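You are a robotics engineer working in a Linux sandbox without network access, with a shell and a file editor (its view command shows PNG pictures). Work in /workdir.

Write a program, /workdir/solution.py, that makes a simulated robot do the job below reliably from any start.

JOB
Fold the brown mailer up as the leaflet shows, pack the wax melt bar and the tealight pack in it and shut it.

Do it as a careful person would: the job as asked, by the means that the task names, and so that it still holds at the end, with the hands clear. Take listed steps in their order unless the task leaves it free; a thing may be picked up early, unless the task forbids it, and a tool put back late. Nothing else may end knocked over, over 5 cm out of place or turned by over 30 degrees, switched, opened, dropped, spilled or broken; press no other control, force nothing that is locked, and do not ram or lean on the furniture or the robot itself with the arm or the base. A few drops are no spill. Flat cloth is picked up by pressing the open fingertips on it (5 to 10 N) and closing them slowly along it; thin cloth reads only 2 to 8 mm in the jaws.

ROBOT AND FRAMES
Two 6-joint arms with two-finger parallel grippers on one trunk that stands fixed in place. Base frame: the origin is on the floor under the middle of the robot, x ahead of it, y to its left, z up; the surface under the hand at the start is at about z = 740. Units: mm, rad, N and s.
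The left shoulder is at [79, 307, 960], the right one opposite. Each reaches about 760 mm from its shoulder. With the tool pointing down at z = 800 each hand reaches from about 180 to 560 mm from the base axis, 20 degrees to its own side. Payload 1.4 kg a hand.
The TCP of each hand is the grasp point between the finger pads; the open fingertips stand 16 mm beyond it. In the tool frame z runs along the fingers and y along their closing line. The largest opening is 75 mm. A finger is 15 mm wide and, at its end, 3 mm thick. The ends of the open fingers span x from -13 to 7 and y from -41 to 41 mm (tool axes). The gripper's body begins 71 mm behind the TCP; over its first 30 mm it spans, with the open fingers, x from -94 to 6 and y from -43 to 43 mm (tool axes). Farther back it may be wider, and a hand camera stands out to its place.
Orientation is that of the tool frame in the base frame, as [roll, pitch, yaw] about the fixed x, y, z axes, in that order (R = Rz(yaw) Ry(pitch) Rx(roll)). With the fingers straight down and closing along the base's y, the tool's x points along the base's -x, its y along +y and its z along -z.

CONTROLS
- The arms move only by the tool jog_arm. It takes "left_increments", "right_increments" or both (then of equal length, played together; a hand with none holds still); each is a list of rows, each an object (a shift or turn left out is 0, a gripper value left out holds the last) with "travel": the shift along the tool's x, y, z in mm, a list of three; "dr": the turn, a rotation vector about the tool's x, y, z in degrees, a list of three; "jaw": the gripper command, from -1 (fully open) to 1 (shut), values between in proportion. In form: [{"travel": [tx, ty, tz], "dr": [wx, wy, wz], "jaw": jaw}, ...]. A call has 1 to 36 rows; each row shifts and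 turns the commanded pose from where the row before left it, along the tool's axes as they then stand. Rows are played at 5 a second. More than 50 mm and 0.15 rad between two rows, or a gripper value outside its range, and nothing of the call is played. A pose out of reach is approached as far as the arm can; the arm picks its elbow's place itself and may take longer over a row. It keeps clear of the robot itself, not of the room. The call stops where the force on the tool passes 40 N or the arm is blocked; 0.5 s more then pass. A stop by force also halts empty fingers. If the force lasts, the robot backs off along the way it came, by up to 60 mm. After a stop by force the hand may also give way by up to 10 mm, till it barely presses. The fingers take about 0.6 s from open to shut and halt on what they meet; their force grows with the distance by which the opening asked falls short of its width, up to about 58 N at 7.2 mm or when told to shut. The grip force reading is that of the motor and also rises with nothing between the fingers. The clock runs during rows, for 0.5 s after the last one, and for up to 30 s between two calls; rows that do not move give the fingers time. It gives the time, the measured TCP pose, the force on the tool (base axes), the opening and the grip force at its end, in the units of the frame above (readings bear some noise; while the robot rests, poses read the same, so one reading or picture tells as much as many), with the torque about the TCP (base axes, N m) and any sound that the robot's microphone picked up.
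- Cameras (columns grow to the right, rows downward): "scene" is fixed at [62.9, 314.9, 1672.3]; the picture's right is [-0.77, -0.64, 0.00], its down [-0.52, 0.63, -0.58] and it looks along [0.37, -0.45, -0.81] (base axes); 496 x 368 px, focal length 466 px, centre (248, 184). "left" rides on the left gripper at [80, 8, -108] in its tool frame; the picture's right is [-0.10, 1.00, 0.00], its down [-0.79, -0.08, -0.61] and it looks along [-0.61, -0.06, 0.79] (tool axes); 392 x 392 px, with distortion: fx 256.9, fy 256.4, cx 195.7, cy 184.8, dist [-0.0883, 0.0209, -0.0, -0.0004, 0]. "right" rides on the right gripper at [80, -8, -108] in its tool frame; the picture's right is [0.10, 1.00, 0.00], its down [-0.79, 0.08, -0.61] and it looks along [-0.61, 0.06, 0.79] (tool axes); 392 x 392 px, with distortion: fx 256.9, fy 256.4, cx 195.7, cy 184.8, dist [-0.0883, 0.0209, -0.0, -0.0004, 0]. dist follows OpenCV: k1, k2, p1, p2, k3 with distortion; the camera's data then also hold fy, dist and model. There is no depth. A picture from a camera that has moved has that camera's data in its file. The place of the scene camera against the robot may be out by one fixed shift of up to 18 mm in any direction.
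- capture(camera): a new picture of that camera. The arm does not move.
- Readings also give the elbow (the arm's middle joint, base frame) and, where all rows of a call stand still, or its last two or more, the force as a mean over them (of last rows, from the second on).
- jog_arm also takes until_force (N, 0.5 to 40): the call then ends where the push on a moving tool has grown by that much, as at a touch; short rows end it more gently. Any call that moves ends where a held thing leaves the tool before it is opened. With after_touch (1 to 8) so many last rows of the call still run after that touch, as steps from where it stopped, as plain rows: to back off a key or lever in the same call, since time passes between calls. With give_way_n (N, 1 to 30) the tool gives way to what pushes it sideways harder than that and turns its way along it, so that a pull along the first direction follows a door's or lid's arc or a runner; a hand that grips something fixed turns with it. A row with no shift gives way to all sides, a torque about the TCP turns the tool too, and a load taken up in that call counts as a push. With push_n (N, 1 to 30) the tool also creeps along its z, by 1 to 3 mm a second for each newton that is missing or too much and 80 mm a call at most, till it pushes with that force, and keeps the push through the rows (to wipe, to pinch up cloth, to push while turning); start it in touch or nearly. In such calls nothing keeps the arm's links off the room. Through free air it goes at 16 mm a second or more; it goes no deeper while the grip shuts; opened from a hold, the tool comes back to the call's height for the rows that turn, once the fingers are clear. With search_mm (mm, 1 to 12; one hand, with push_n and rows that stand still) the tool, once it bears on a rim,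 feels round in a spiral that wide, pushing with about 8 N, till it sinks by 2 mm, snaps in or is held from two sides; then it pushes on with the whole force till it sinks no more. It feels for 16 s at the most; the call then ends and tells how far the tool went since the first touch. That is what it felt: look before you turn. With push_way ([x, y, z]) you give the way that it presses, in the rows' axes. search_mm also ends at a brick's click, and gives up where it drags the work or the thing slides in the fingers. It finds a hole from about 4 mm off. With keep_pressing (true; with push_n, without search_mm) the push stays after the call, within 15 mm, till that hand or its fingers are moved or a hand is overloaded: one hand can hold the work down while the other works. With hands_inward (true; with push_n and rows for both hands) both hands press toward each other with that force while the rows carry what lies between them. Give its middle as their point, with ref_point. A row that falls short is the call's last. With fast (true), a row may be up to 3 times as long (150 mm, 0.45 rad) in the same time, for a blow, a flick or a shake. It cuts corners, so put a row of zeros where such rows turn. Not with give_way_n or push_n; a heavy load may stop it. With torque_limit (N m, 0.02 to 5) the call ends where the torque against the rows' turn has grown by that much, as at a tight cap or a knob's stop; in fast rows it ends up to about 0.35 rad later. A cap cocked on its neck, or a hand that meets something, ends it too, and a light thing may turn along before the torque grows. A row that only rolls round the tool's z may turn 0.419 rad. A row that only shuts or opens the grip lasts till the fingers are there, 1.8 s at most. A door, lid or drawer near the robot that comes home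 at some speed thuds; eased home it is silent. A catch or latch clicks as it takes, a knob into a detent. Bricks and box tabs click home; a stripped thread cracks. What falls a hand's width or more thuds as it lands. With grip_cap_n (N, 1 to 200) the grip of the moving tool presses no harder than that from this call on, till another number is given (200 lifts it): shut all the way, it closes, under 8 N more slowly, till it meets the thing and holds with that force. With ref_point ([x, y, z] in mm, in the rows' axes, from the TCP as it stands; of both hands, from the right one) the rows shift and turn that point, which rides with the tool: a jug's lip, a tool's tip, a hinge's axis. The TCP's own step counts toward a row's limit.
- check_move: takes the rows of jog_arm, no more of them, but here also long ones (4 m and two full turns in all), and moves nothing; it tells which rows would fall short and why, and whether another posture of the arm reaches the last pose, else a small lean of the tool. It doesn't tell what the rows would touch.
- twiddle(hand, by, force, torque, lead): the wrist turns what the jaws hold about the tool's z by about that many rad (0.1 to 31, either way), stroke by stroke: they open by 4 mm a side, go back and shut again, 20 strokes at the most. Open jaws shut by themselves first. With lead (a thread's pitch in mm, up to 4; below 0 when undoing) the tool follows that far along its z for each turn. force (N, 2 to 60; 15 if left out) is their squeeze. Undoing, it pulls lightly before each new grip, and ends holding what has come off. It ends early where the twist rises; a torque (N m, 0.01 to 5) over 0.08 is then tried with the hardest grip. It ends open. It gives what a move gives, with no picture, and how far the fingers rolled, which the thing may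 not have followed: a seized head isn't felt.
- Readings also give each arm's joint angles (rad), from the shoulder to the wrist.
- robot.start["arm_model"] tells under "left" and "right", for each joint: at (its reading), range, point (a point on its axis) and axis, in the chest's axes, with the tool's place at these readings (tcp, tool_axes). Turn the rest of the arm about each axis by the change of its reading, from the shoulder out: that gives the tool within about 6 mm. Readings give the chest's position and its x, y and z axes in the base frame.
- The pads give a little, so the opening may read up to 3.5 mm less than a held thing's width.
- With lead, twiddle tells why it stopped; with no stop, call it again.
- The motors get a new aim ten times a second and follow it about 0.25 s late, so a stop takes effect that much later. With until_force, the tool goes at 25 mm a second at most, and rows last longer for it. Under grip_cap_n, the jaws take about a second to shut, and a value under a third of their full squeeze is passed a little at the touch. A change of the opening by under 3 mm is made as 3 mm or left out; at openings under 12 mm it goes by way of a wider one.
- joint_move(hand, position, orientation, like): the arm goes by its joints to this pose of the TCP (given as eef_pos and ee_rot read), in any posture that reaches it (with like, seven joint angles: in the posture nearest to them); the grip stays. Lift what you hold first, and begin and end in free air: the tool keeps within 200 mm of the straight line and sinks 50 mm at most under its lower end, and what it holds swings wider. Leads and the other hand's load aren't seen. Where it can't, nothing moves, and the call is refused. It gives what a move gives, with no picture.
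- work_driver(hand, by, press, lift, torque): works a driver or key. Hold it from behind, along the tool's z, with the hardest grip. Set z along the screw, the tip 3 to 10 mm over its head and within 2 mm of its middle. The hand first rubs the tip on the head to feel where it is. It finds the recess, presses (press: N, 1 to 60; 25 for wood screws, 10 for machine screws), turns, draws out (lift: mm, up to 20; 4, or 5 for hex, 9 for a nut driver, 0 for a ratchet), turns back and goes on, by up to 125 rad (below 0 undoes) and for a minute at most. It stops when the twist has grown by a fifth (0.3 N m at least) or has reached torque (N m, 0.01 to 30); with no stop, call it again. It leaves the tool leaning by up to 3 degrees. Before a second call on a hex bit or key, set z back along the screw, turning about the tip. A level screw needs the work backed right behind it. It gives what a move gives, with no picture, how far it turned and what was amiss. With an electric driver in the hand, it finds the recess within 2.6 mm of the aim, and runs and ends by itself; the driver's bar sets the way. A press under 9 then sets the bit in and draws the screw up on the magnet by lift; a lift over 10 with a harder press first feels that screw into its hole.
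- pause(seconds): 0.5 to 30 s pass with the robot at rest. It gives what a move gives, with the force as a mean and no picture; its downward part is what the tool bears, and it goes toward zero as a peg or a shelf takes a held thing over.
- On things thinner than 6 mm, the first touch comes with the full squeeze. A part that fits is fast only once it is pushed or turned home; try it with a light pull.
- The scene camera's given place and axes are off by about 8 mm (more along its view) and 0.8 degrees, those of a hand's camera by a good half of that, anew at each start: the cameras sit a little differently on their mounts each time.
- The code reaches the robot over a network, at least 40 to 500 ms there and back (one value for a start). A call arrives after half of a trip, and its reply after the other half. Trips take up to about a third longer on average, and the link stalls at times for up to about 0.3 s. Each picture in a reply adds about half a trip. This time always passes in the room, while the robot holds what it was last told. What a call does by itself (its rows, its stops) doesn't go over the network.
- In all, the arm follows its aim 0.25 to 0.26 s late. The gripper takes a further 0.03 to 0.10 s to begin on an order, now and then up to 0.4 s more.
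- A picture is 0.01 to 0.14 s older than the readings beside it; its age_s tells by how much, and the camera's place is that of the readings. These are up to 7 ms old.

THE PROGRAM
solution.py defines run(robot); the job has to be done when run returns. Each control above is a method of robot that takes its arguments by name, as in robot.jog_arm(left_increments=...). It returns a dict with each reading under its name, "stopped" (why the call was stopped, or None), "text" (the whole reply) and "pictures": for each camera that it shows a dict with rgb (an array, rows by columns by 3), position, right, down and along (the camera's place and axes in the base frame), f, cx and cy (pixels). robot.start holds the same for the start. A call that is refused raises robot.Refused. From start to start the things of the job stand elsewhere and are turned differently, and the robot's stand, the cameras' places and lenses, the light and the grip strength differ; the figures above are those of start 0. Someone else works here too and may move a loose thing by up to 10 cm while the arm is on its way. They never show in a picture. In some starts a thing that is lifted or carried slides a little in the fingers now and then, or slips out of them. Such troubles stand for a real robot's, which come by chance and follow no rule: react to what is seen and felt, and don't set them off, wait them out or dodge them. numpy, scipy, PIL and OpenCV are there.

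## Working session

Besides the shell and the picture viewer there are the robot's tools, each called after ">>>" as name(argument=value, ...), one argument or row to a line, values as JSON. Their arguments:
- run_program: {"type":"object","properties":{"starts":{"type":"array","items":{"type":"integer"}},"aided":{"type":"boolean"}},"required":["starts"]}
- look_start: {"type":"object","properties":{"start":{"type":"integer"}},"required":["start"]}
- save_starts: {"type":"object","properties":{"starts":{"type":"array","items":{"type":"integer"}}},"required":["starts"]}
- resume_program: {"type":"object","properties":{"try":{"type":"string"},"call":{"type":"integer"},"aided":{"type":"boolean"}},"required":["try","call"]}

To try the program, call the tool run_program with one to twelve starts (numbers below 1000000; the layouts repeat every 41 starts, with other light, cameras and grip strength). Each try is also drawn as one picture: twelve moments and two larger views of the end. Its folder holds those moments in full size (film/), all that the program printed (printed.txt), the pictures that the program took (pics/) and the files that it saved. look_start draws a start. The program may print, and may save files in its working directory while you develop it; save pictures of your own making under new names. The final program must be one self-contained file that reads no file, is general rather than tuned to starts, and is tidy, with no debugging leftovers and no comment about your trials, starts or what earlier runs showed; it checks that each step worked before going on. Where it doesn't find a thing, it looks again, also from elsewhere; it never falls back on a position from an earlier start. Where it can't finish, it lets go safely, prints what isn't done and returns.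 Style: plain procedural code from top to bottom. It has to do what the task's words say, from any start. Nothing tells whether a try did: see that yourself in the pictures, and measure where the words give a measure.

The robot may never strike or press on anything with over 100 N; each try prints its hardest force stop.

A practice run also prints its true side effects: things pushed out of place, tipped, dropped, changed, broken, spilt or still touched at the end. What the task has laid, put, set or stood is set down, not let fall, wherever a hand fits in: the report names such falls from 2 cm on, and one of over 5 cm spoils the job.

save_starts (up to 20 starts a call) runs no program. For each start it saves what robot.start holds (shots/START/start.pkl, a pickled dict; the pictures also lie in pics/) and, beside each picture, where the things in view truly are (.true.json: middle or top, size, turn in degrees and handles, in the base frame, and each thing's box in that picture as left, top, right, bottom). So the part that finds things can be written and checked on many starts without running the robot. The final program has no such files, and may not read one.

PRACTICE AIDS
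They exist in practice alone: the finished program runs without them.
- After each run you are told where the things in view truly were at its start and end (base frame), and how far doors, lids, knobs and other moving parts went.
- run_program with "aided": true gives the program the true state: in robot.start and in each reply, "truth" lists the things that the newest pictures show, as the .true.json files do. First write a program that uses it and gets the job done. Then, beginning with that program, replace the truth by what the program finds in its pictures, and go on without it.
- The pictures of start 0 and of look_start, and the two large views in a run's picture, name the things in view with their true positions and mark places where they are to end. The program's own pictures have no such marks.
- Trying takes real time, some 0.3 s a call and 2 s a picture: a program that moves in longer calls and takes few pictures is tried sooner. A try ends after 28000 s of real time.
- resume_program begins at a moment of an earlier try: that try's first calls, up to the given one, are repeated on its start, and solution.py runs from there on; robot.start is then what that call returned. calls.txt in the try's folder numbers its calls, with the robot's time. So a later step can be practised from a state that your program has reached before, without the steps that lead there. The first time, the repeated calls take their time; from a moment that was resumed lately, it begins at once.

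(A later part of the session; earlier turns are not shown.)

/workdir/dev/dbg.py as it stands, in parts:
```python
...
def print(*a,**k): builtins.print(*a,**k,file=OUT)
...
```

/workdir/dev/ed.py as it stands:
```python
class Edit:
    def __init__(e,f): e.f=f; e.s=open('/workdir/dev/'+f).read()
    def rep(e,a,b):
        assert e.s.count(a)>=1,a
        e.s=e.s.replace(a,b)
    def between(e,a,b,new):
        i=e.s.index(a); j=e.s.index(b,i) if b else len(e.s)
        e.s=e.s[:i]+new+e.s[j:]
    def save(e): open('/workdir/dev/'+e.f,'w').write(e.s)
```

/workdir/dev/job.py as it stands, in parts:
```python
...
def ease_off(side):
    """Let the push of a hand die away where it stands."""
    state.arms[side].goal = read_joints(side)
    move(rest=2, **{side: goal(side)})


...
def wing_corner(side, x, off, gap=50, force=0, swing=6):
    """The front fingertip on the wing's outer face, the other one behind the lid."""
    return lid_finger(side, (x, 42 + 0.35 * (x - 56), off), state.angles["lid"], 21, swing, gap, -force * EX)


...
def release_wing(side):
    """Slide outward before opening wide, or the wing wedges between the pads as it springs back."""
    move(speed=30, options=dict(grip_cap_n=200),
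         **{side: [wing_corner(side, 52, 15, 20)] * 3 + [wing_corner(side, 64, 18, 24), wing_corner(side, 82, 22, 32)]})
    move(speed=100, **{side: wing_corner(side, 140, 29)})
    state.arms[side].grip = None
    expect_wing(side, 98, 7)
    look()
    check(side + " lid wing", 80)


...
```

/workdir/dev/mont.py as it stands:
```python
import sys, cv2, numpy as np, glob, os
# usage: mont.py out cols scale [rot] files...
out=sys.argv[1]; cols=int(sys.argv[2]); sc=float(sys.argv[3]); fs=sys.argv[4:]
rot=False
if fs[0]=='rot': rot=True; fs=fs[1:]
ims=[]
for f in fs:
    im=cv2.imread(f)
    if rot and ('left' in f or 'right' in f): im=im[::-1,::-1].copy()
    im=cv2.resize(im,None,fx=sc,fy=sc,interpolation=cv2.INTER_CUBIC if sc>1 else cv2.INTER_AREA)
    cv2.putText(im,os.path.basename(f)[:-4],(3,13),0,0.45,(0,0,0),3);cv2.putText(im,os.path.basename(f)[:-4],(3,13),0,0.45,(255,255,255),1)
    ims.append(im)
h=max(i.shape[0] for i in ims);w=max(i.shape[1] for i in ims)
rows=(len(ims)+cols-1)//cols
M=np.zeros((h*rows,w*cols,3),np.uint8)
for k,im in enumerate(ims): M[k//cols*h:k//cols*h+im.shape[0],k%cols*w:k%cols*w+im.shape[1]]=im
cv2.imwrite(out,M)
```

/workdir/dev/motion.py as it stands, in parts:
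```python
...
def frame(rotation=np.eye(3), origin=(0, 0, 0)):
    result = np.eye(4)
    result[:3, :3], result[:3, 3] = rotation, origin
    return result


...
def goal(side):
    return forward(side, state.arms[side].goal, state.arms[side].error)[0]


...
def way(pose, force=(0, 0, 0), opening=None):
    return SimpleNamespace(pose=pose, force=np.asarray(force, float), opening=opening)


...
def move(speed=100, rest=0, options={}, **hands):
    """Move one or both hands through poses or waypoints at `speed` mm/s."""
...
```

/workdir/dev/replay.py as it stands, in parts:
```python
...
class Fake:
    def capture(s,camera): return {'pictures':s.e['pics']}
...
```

View /workdir/v/m.png

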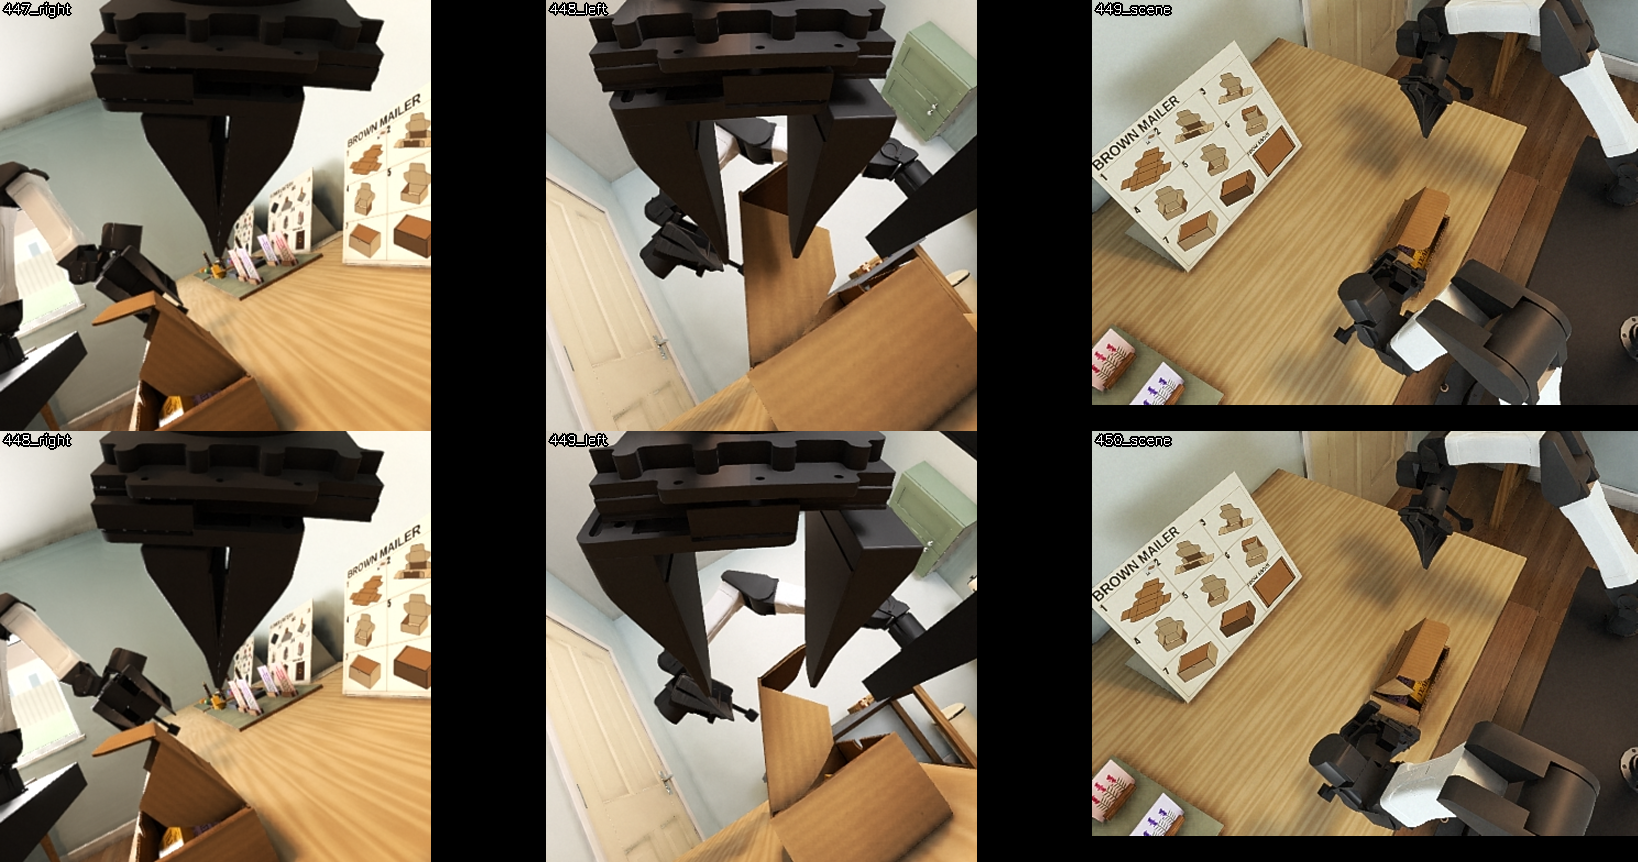

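```bash
cd /workdir; cat > solution.py <<'E'
def run(robot):
    seen={}
    def note(r,tag):
        for t in r.get("truth",[]): seen[t["name"]]=t
        g=lambda n,k:seen.get(n,{}).get(k)
        print(tag,'open %.0f f %.0f'%(r.get("left_opening",0),r.get("left_finger_force",0)),'box',g("brown mailer","centre"),g("brown mailer","yaw"),g("brown mailer","tilt"),
              'tea',g("tealight pack","centre"),'wing',g("brown mailer left lid wing","now"),'lid',g("brown mailer lid","now"))
    note(robot.capture(camera="left")|robot.start,'start')
    rows=[(0,20,0),(0,20,0),(0,20,0),(6.5,24,0),(6.5,24,0),(6.5,32,0),(6.5,32,0),(4,32,0),(3,32,0)]
    for k,(d,o,_) in enumerate(rows):
        r=robot.jog_arm(left_increments=[{"travel":[0,0,-d],"jaw":1-o/37.5}],grip_cap_n=200)
        note(robot.capture(camera="scene")|r,str(k))
        if k in (2,4,6): robot.capture(camera="left")
E
```

```text
(no output)
```

>>> resume_program(
  try="113_start2126",
  call=393,
  aided=true,
)

```text
start 2126: the program ran to its end; ended at 797 s after 22 calls; force stops 0; side effects: none; picture: runs/118_start2126/film.png
truly, at the start (base frame, mm): brown mailer middle [486.0, 11.0, 741.0], turned -92.0 degrees; wax melt bar middle [470.0, 294.0, 749.0], turned -107.0 degrees; brown mailer inside top [490.0, 10.0, 743.0], turned -92.0 degrees; tealight pack middle [482.0, -339.0, 749.0], turned -95.0 degrees; brown mailer right front ear middle [401.0, -95.0, 741.0], turned to -0.0 degrees (shut 90.0, open 0.0); brown mailer front wall middle [403.0, 13.0, 741.0], turned to 0.0 degrees (shut 90.0, open 0.0); brown mailer right outer wall middle [482.0, -109.0, 741.0], turned to -0.0 degrees (shut 90.0, open 0.0); brown mailer right wall top middle [481.0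, -144.0, 741.0], turned to -0.0 degrees (shut 90.0, open 0.0); brown mailer right inner wall middle [480.0, -178.0, 741.0], turned to -0.0 degrees (shut 90.0, open 0.0); brown mailer left front ear middle [407.0, 120.0, 741.0], turned to -0.0 degrees (shut 90.0, open 0.0); brown mailer right back ear middle [564.0, -99.0, 741.0], turned to 0.0 degrees (shut 90.0, open 0.0); brown mailer back wall middle [569.0, 8.0, 741.0], turned to -0.0 degrees (shut 90.0, open 0.0); brown mailer left outer wall middle [489.0, 130.0, 741.0], turned to -0.0 degrees (shut 90.0, open 0.0); brown mailer left wall top middle [490.0, 165.0, 741.0], turned to -0.0 degrees (shut 90.0, open 0.0); brown mailer right lid wing middle [647.0, -94.0, 741.0], turned to 0.0 degrees (shut 90.0, open 0.0); brown mailer left back ear middle [570.0, 116.0, 741.0], turned to 0.0 degrees (shut 90.0, open 0.0)
truly, at the end (base frame, mm): brown mailer middle [407.0, -12.0, 741.0], turned -87.0 degrees; brown mailer inside top [411.0, -12.0, 743.0], turned -87.0 degrees; tealight pack middle [401.0, -14.0, 770.0], turned -87.0 degrees; brown mailer left lid wing middle [413.0, 60.0, 840.0], turned to 103.4 degrees (shut 90.0, open 0.0); brown mailer left wall top middle [403.0, 73.0, 804.0], turned to 92.6 degrees (shut 90.0, open 0.0); brown mailer left outer wall middle [403.0, 77.0, 773.0], turned to 89.6 degrees (shut 90.0, open 0.0); brown mailer left inner wall middle [403.0, 70.0, 774.0], turned to 86.7 degrees (shut 90.0, open 0.0); brown mailer left front ear middle [374.0, 72.0, 772.0], turned to 89.4 degrees (shut 90.0, open 0.0); brown mailer lid middle [437.0, -10.0, 850.0], turned to 24.3 degrees (shut 90.0, open 0.0); brown mailer tuck flap middle [388.0, -13.0, 900.0], turned to 55.7 degrees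 (shut 90.0, open 0.0); brown mailer back wall middle [458.0, -9.0, 773.0], turned to 90.5 degrees (shut 90.0, open 0.0); brown mailer front wall middle [355.0, -14.0, 773.0], turned to 89.5 degrees (shut 90.0, open 0.0); brown mailer right lid wing middle [419.0, -85.0, 840.0], turned to 97.5 degrees (shut 90.0, open 0.0); brown mailer right wall top middle [411.0, -97.0, 804.0], turned to 93.7 degrees (shut 90.0, open 0.0); brown mailer right outer wall middle [411.0, -100.0, 773.0], turned to 89.6 degrees (shut 90.0, open 0.0); brown mailer right inner wall middle [411.0, -93.0, 773.0], turned to 85.6 degrees (shut 90.0, open 0.0)
truly, parts that move: brown mailer right front ear turns from 90 (shut) to 0 (open) degrees: -0 at the start, -0 to -0 on the way, -0 at the end; brown mailer front wall turns from 90 (shut) to 0 (open) degrees: 0 at the start, 0 to 89.5 on the way, 89.5 at the end; brown mailer right outer wall turns from 90 (shut) to 0 (open) degrees: -0 at the start, -0 to 89.6 on the way, 89.6 at the end; brown mailer right wall top turns from 90 (shut) to 0 (open) degrees: -0 at the start, -0 to 93.7 on the way, 93.7 at the end; brown mailer right inner wall turns from 90 (shut) to 0 (open) degrees: -0 at the start, -0 to 85.6 on the way, 85.6 at the end; brown mailer left front ear turns from 90 (shut) to 0 (open) degrees: -0 at the start, -0 to 89.4 on the way, 89.4 at the end; brown mailer right back ear turns from 90 (shut) to 0 (open) degrees: 0 at the start, 0 to 0 on the way, 0 at the end; brown mailer back wall turns from 90 (shut) to 0 (open) degrees: -0 at the start, -0 to 91.2 on the way, 90.5 at the end
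start open 5 f 24 box [403.0, -9.0, 743.0] -86.0 1 tea [397.0, -12.0, 772.0] wing 172.0 lid 22.9
0 open 20 f 0 box [406.0, -12.0, 741.0] -88.0 0 tea [400.0, -14.0, 770.0] wing 144.9 lid 23.5
1 open 20 f 1 box [406.0, -12.0, 741.0] -88.0 0 tea [400.0, -14.0, 770.0] wing 144.9 lid 23.5
2 open 20 f 0 box [406.0, -12.0, 741.0] -88.0 0 tea [400.0, -14.0, 770.0] wing 144.9 lid 23.5
3 open 24 f 0 box [407.0, -13.0, 741.0] -88.0 0 tea [401.0, -15.0, 770.0] wing 133.6 lid 23.4
4 open 24 f 0 box [407.0, -12.0, 741.0] -87.0 0 tea [401.0, -14.0, 770.0] wing 127.3 lid 24.2
5 open 32 f 0 box [407.0, -12.0, 741.0] -87.0 0 tea [401.0, -14.0, 770.0] wing 107.6 lid 24.3
6 open 32 f 0 box [407.0, -12.0, 741.0] -87.0 0 tea [401.0, -14.0, 770.0] wing 103.6 lid 24.3
7 open 32 f 0 box [407.0, -12.0, 741.0] -87.0 0 tea [401.0, -14.0, 770.0] wing 103.4 lid 24.3
8 open 32 f 0 box [407.0, -12.0, 741.0] -87.0 0 tea [401.0, -14.0, 770.0] wing 103.4 lid 24.3
```

```bash
cd /workdir; cp dev/sol_113.py solution.py; python3 dev/mont.py v/m.png 4 1.0 rot runs/118_start2126/pics/*left.png
```

```text
(no output)
```

View /workdir/v/m.png

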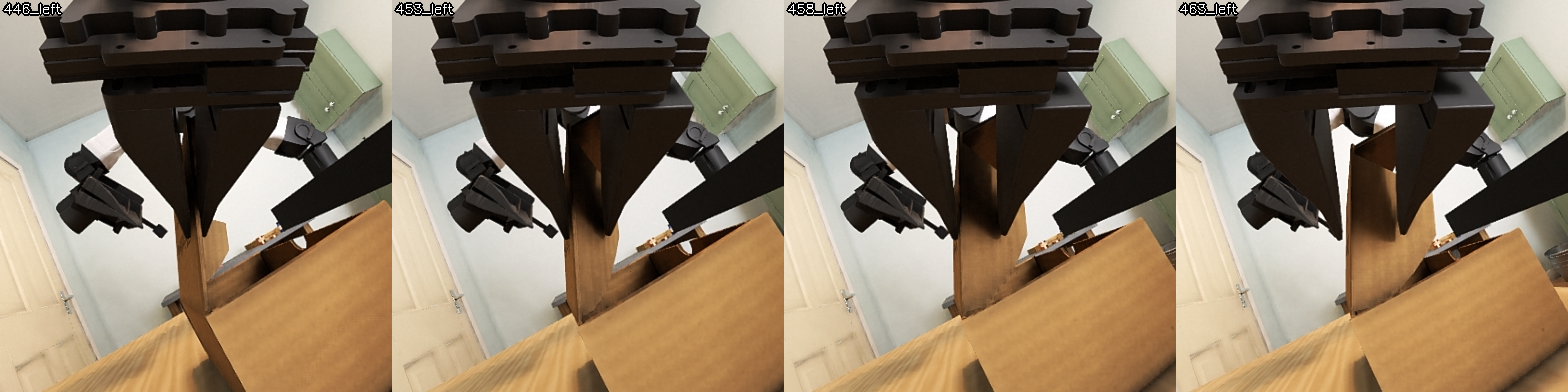

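```bash
cd /workdir/dev; python3 - <<'E'
from ed import Edit
e=Edit('job.py')
e.rep('''    """Slide outward before opening wide, or the wing wedges between the pads as it springs back."""
    move(speed=30, options=dict(grip_cap_n=200),
         **{side: [wing_corner(side, 52, 15, 20)] * 3 + [wing_corner(side, 64, 18, 24), wing_corner(side, 82, 22, 32)]})
''','''    """Slide straight back before opening wide, or the wing wedges between the pads as it springs back."""
    ease_off(side)
    stages = (0, 14), (0, 17), (0, 20), (0, 20), (13, 24), (26, 30), (36, 32)
    move(speed=25, options=dict(grip_cap_n=200),
         **{side: [way(goal(side) @ frame(origin=(0, 0, -back)), opening=gap) for back, gap in stages]})
''')
e.save()
E
cd ..; for s in 2092 2094 2158; do echo $s; ls runs/113_start$s/pics | grep png | awk -F_ '$1<150' | tr '\n' ' '; echo; done; grep -h "flap panel" runs/10[4-7]_*/printed.txt | wc -l;  grep -h -A3 "\.peak" runs/107_start*/dev.txt | grep -A1 "peak.*flap" | cut -c1-100
```

```text
2092
000_left.png 000_right.png 000_scene.png 003_left.png 004_right.png 006_scene.png 007_left.png 008_right.png 015_left.png 016_right.png 023_left.png 024_right.png 031_left.png 032_right.png 034_left.png 035_right.png 060_left.png 061_right.png 083_left.png 084_right.png 097_left.png 098_right.png 099_scene.png 105_left.png 106_right.png 109_left.png 110_right.png 132_left.png 133_right.png 
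2094
000_left.png 000_right.png 000_scene.png 003_left.png 004_right.png 006_scene.png 007_left.png 008_right.png 015_left.png 016_right.png 023_left.png 024_right.png 031_left.png 032_right.png 034_left.png 035_right.png 060_left.png 061_right.png 083_left.png 084_right.png 097_left.png 098_right.png 099_scene.png 113_left.png 114_right.png 131_left.png 132_right.png 139_left.png 140_right.png 
2158
000_left.png 000_right.png 000_scene.png 003_left.png 004_right.png 006_scene.png 007_left.png 008_right.png 015_left.png 016_right.png 023_left.png 024_right.png 026_left.png 027_right.png 052_left.png 053_right.png 075_left.png 077_right.png 090_left.png 091_right.png 092_scene.png 095_left.png 096_right.png 118_left.png 119_right.png 120_scene.png 139_left.png 140_right.png 
1
    .peak [411 -67 y0 t2] back=2 flap=114
  L5 c60 q0.62 [410 -71 y1] back=5 flap=64
--
    .peak [395 -141 y5 t6] flap=102
  L6 c71 q0.62 [395 -140 y5 t6] flap=57 | d[-6 7 1]
--
    .peak [403 -181 y3 t7] flap=92
  L7 c72 q0.58 [403 -181 y3 t7] flap=52 | d[-3 6 1] | back~1
--
    .peak [401 -177 y3] back=106 flap=48 lid=-4
  L11 c118 q0.61 [401 -177 y3] back=56 lid=-1
--
    .peak [404 -131 y3 t7] flap=103
  L7 c72 q0.63 [404 -131 y3 t7] flap=58
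--
    .peak [403 -129 y2] back=104 flap=54 lid=-5
  L11 c118 q0.62 [403 -130 y2] back=54 lid=-1
--
    .peak [401 -31 y7 t7] flap=109
  L5 c60 q0.59 [401 -31 y7 t7] flap=61
--
    .peak [401 -124 y2 t1] back=1 flap=98
  L7 c72 q0.72 [399 -127 y3] back=4 flap=55
--
    .peak [398 -123 y3] back=105 flap=52 lid=-4
  L11 c118 q0.57 [398 -123 y3] back=55 lid=-1
--
    .peak [404 -85 y4 t1] back=1 flap=106
  L5 c60 q0.66 [404 -88 y5 t1] back=4 flap=59
--
    .peak [406 -103 y4 t6] flap=100
  L7 c72 q0.67 [406 -104 y4] flap=56
--
    .peak [408 -16 y4 t11] flap=120
  L8 c78 q0.64 [413 -32 y7] flap=69
--
    .peak [398 -18 y3 t8] flap=113
  L6 c66 q0.70 [398 -20 y3] flap=64 | d[3 9 -0]
--
    .peak [404 -171 y-2 t6] flap=101
  L5 c60 q0.59 [404 -171 y-2 t6] flap=57
--
    .peak [403 -167 y-2] back=105 flap=52 lid=-5
  L9 c106 q0.54 [403 -167 y-2] back=54 lid=-0
```

```bash
cd /workdir; A=runs/113_start2092/pics; B=runs/113_start2158/pics; C=runs/113_start2094/pics; python3 dev/mont.py v/m.png 5 0.7 rot $A/060_left.png $A/083_left.png $A/099_scene.png $A/105_left.png $A/132_left.png $B/052_left.png $B/075_left.png $B/092_scene.png $B/095_left.png $B/118_left.png $C/060_left.png $C/083_left.png $C/084_right.png $C/099_scene.png $C/113_left.png; awk '$1>=60 && $1<=140' runs/113_start2158/calls.txt | cut -d' ' -f1,4 | sed 's/jog_arm/j/;s/capture/C/' | tr '\n' ' '
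```

```text
60 C 61 j 62 j 63 j 64 j 65 j 66 j 67 j 68 j 69 j 70 j 71 C 72 C 73 C 74 j 75 C 76 C 77 j 78 j 79 j 80 j 81 j 82 j 83 j 84 j 85 j 86 j 87 j 88 j 89 j 90 j 91 j 92 j 93 j 94 j 95 C 96 C 97 C 98 j 99 j 100 j 101 j 102 j 103 j 104 j 105 j 106 j 107 j 108 j 109 j 110 j 111 j 112 j 113 j 114 C 115 C 116 j 117 j 118 j 119 j 120 j 121 j 122 j 123 j 124 j 125 j 126 C 127 C 128 j 129 j 130 j 131 j 132 j 133 j 134 j 135 j 136 j 137 j 138 j 139 j 140 j 
```

View /workdir/v/m.png

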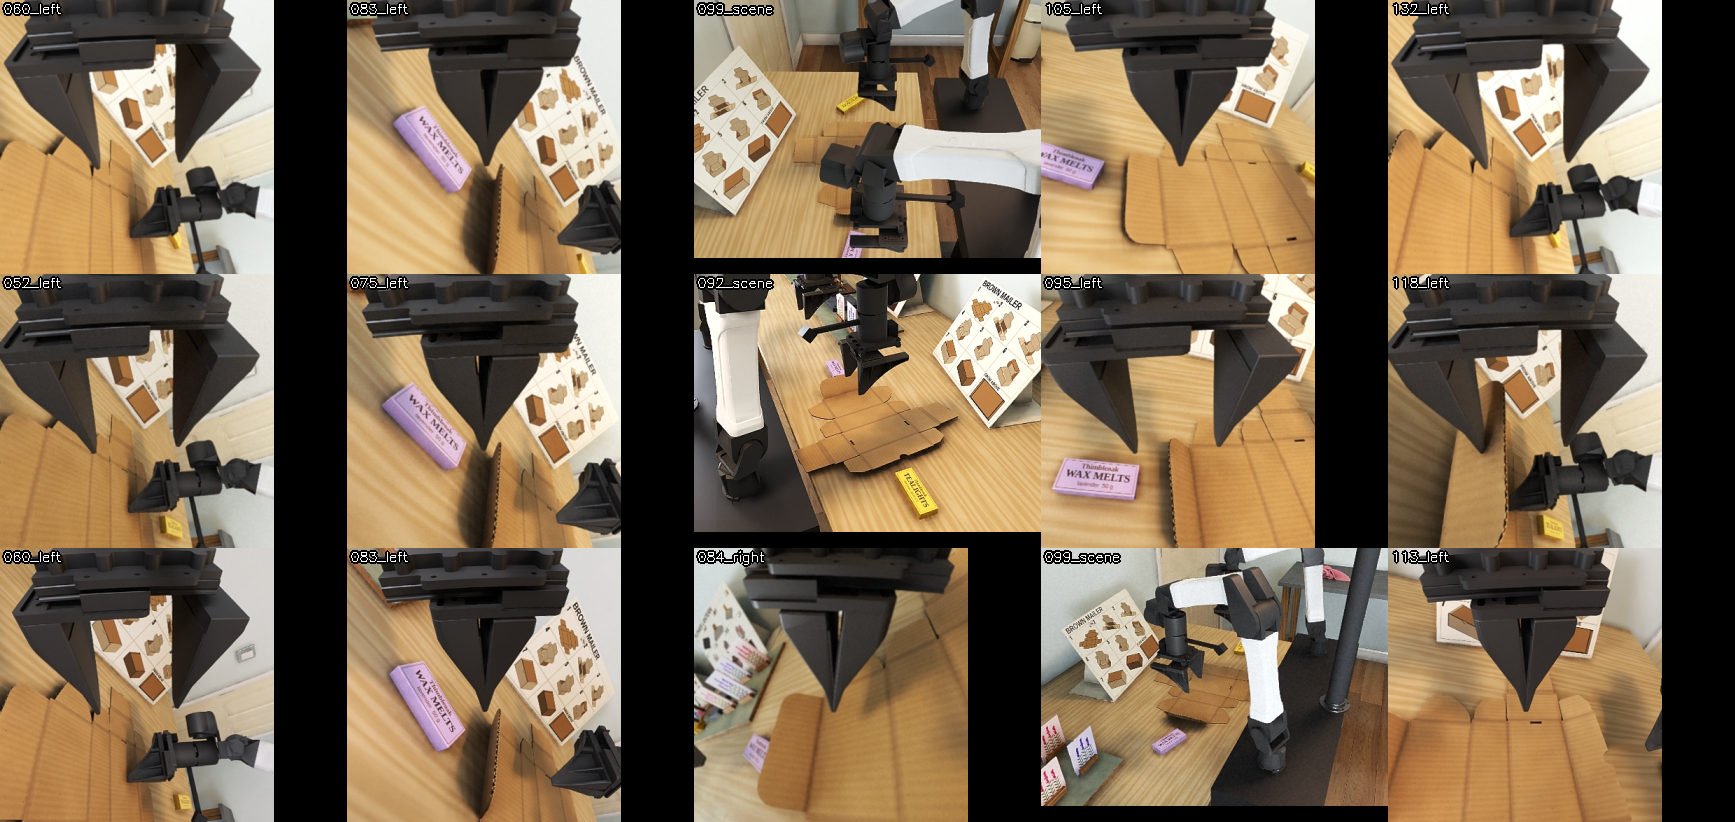

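```bash
cd /workdir; ls; ls dev; cmp solution.py dev/sol_113.py && echo same; wc -l solution.py
```

```text
dev
pics
runs
shots
solution.py
start0
v
B
X
b.sh
clash.py
dbg.py
dry.py
e1.py
ed.py
exp.py
fin.py
final.py
from.py
it.py
it2.py
it3.py
items.py
job.py
job_087.py
job_101.py
job_102.py
job_103.py
job_104.py
job_105.py
job_n.py
kin.py
last.sh
lib0.py
loop.py
lv.py
main.py
mk.py
model.py
mont.py
motion.py
motion_105.py
motion_n.py
off.py
old
panes.py
plot.py
probe.py
pv.py
r2.py
replay.py
room.py
see.py
see_102.py
see_105.py
sing.py
sing2.py
sm.py
sol_105.py
sol_111.py
sol_113.py
sol_pre_wrap.py
steps.py
strip.py
t1.py
t10.py
t11.py
t12.py
t13.py
t14.py
t15.py
t16.py
t2.py
t3.py
t4.py
t5.py
t6.py
t7.py
t8.py
t9.py
track.py
track_101.py
track_105.py
truth.py
upto.py
v1.py
v2.py
vis0.py
w1.py
w2.py
w3.py
same
1877 solution.py
```

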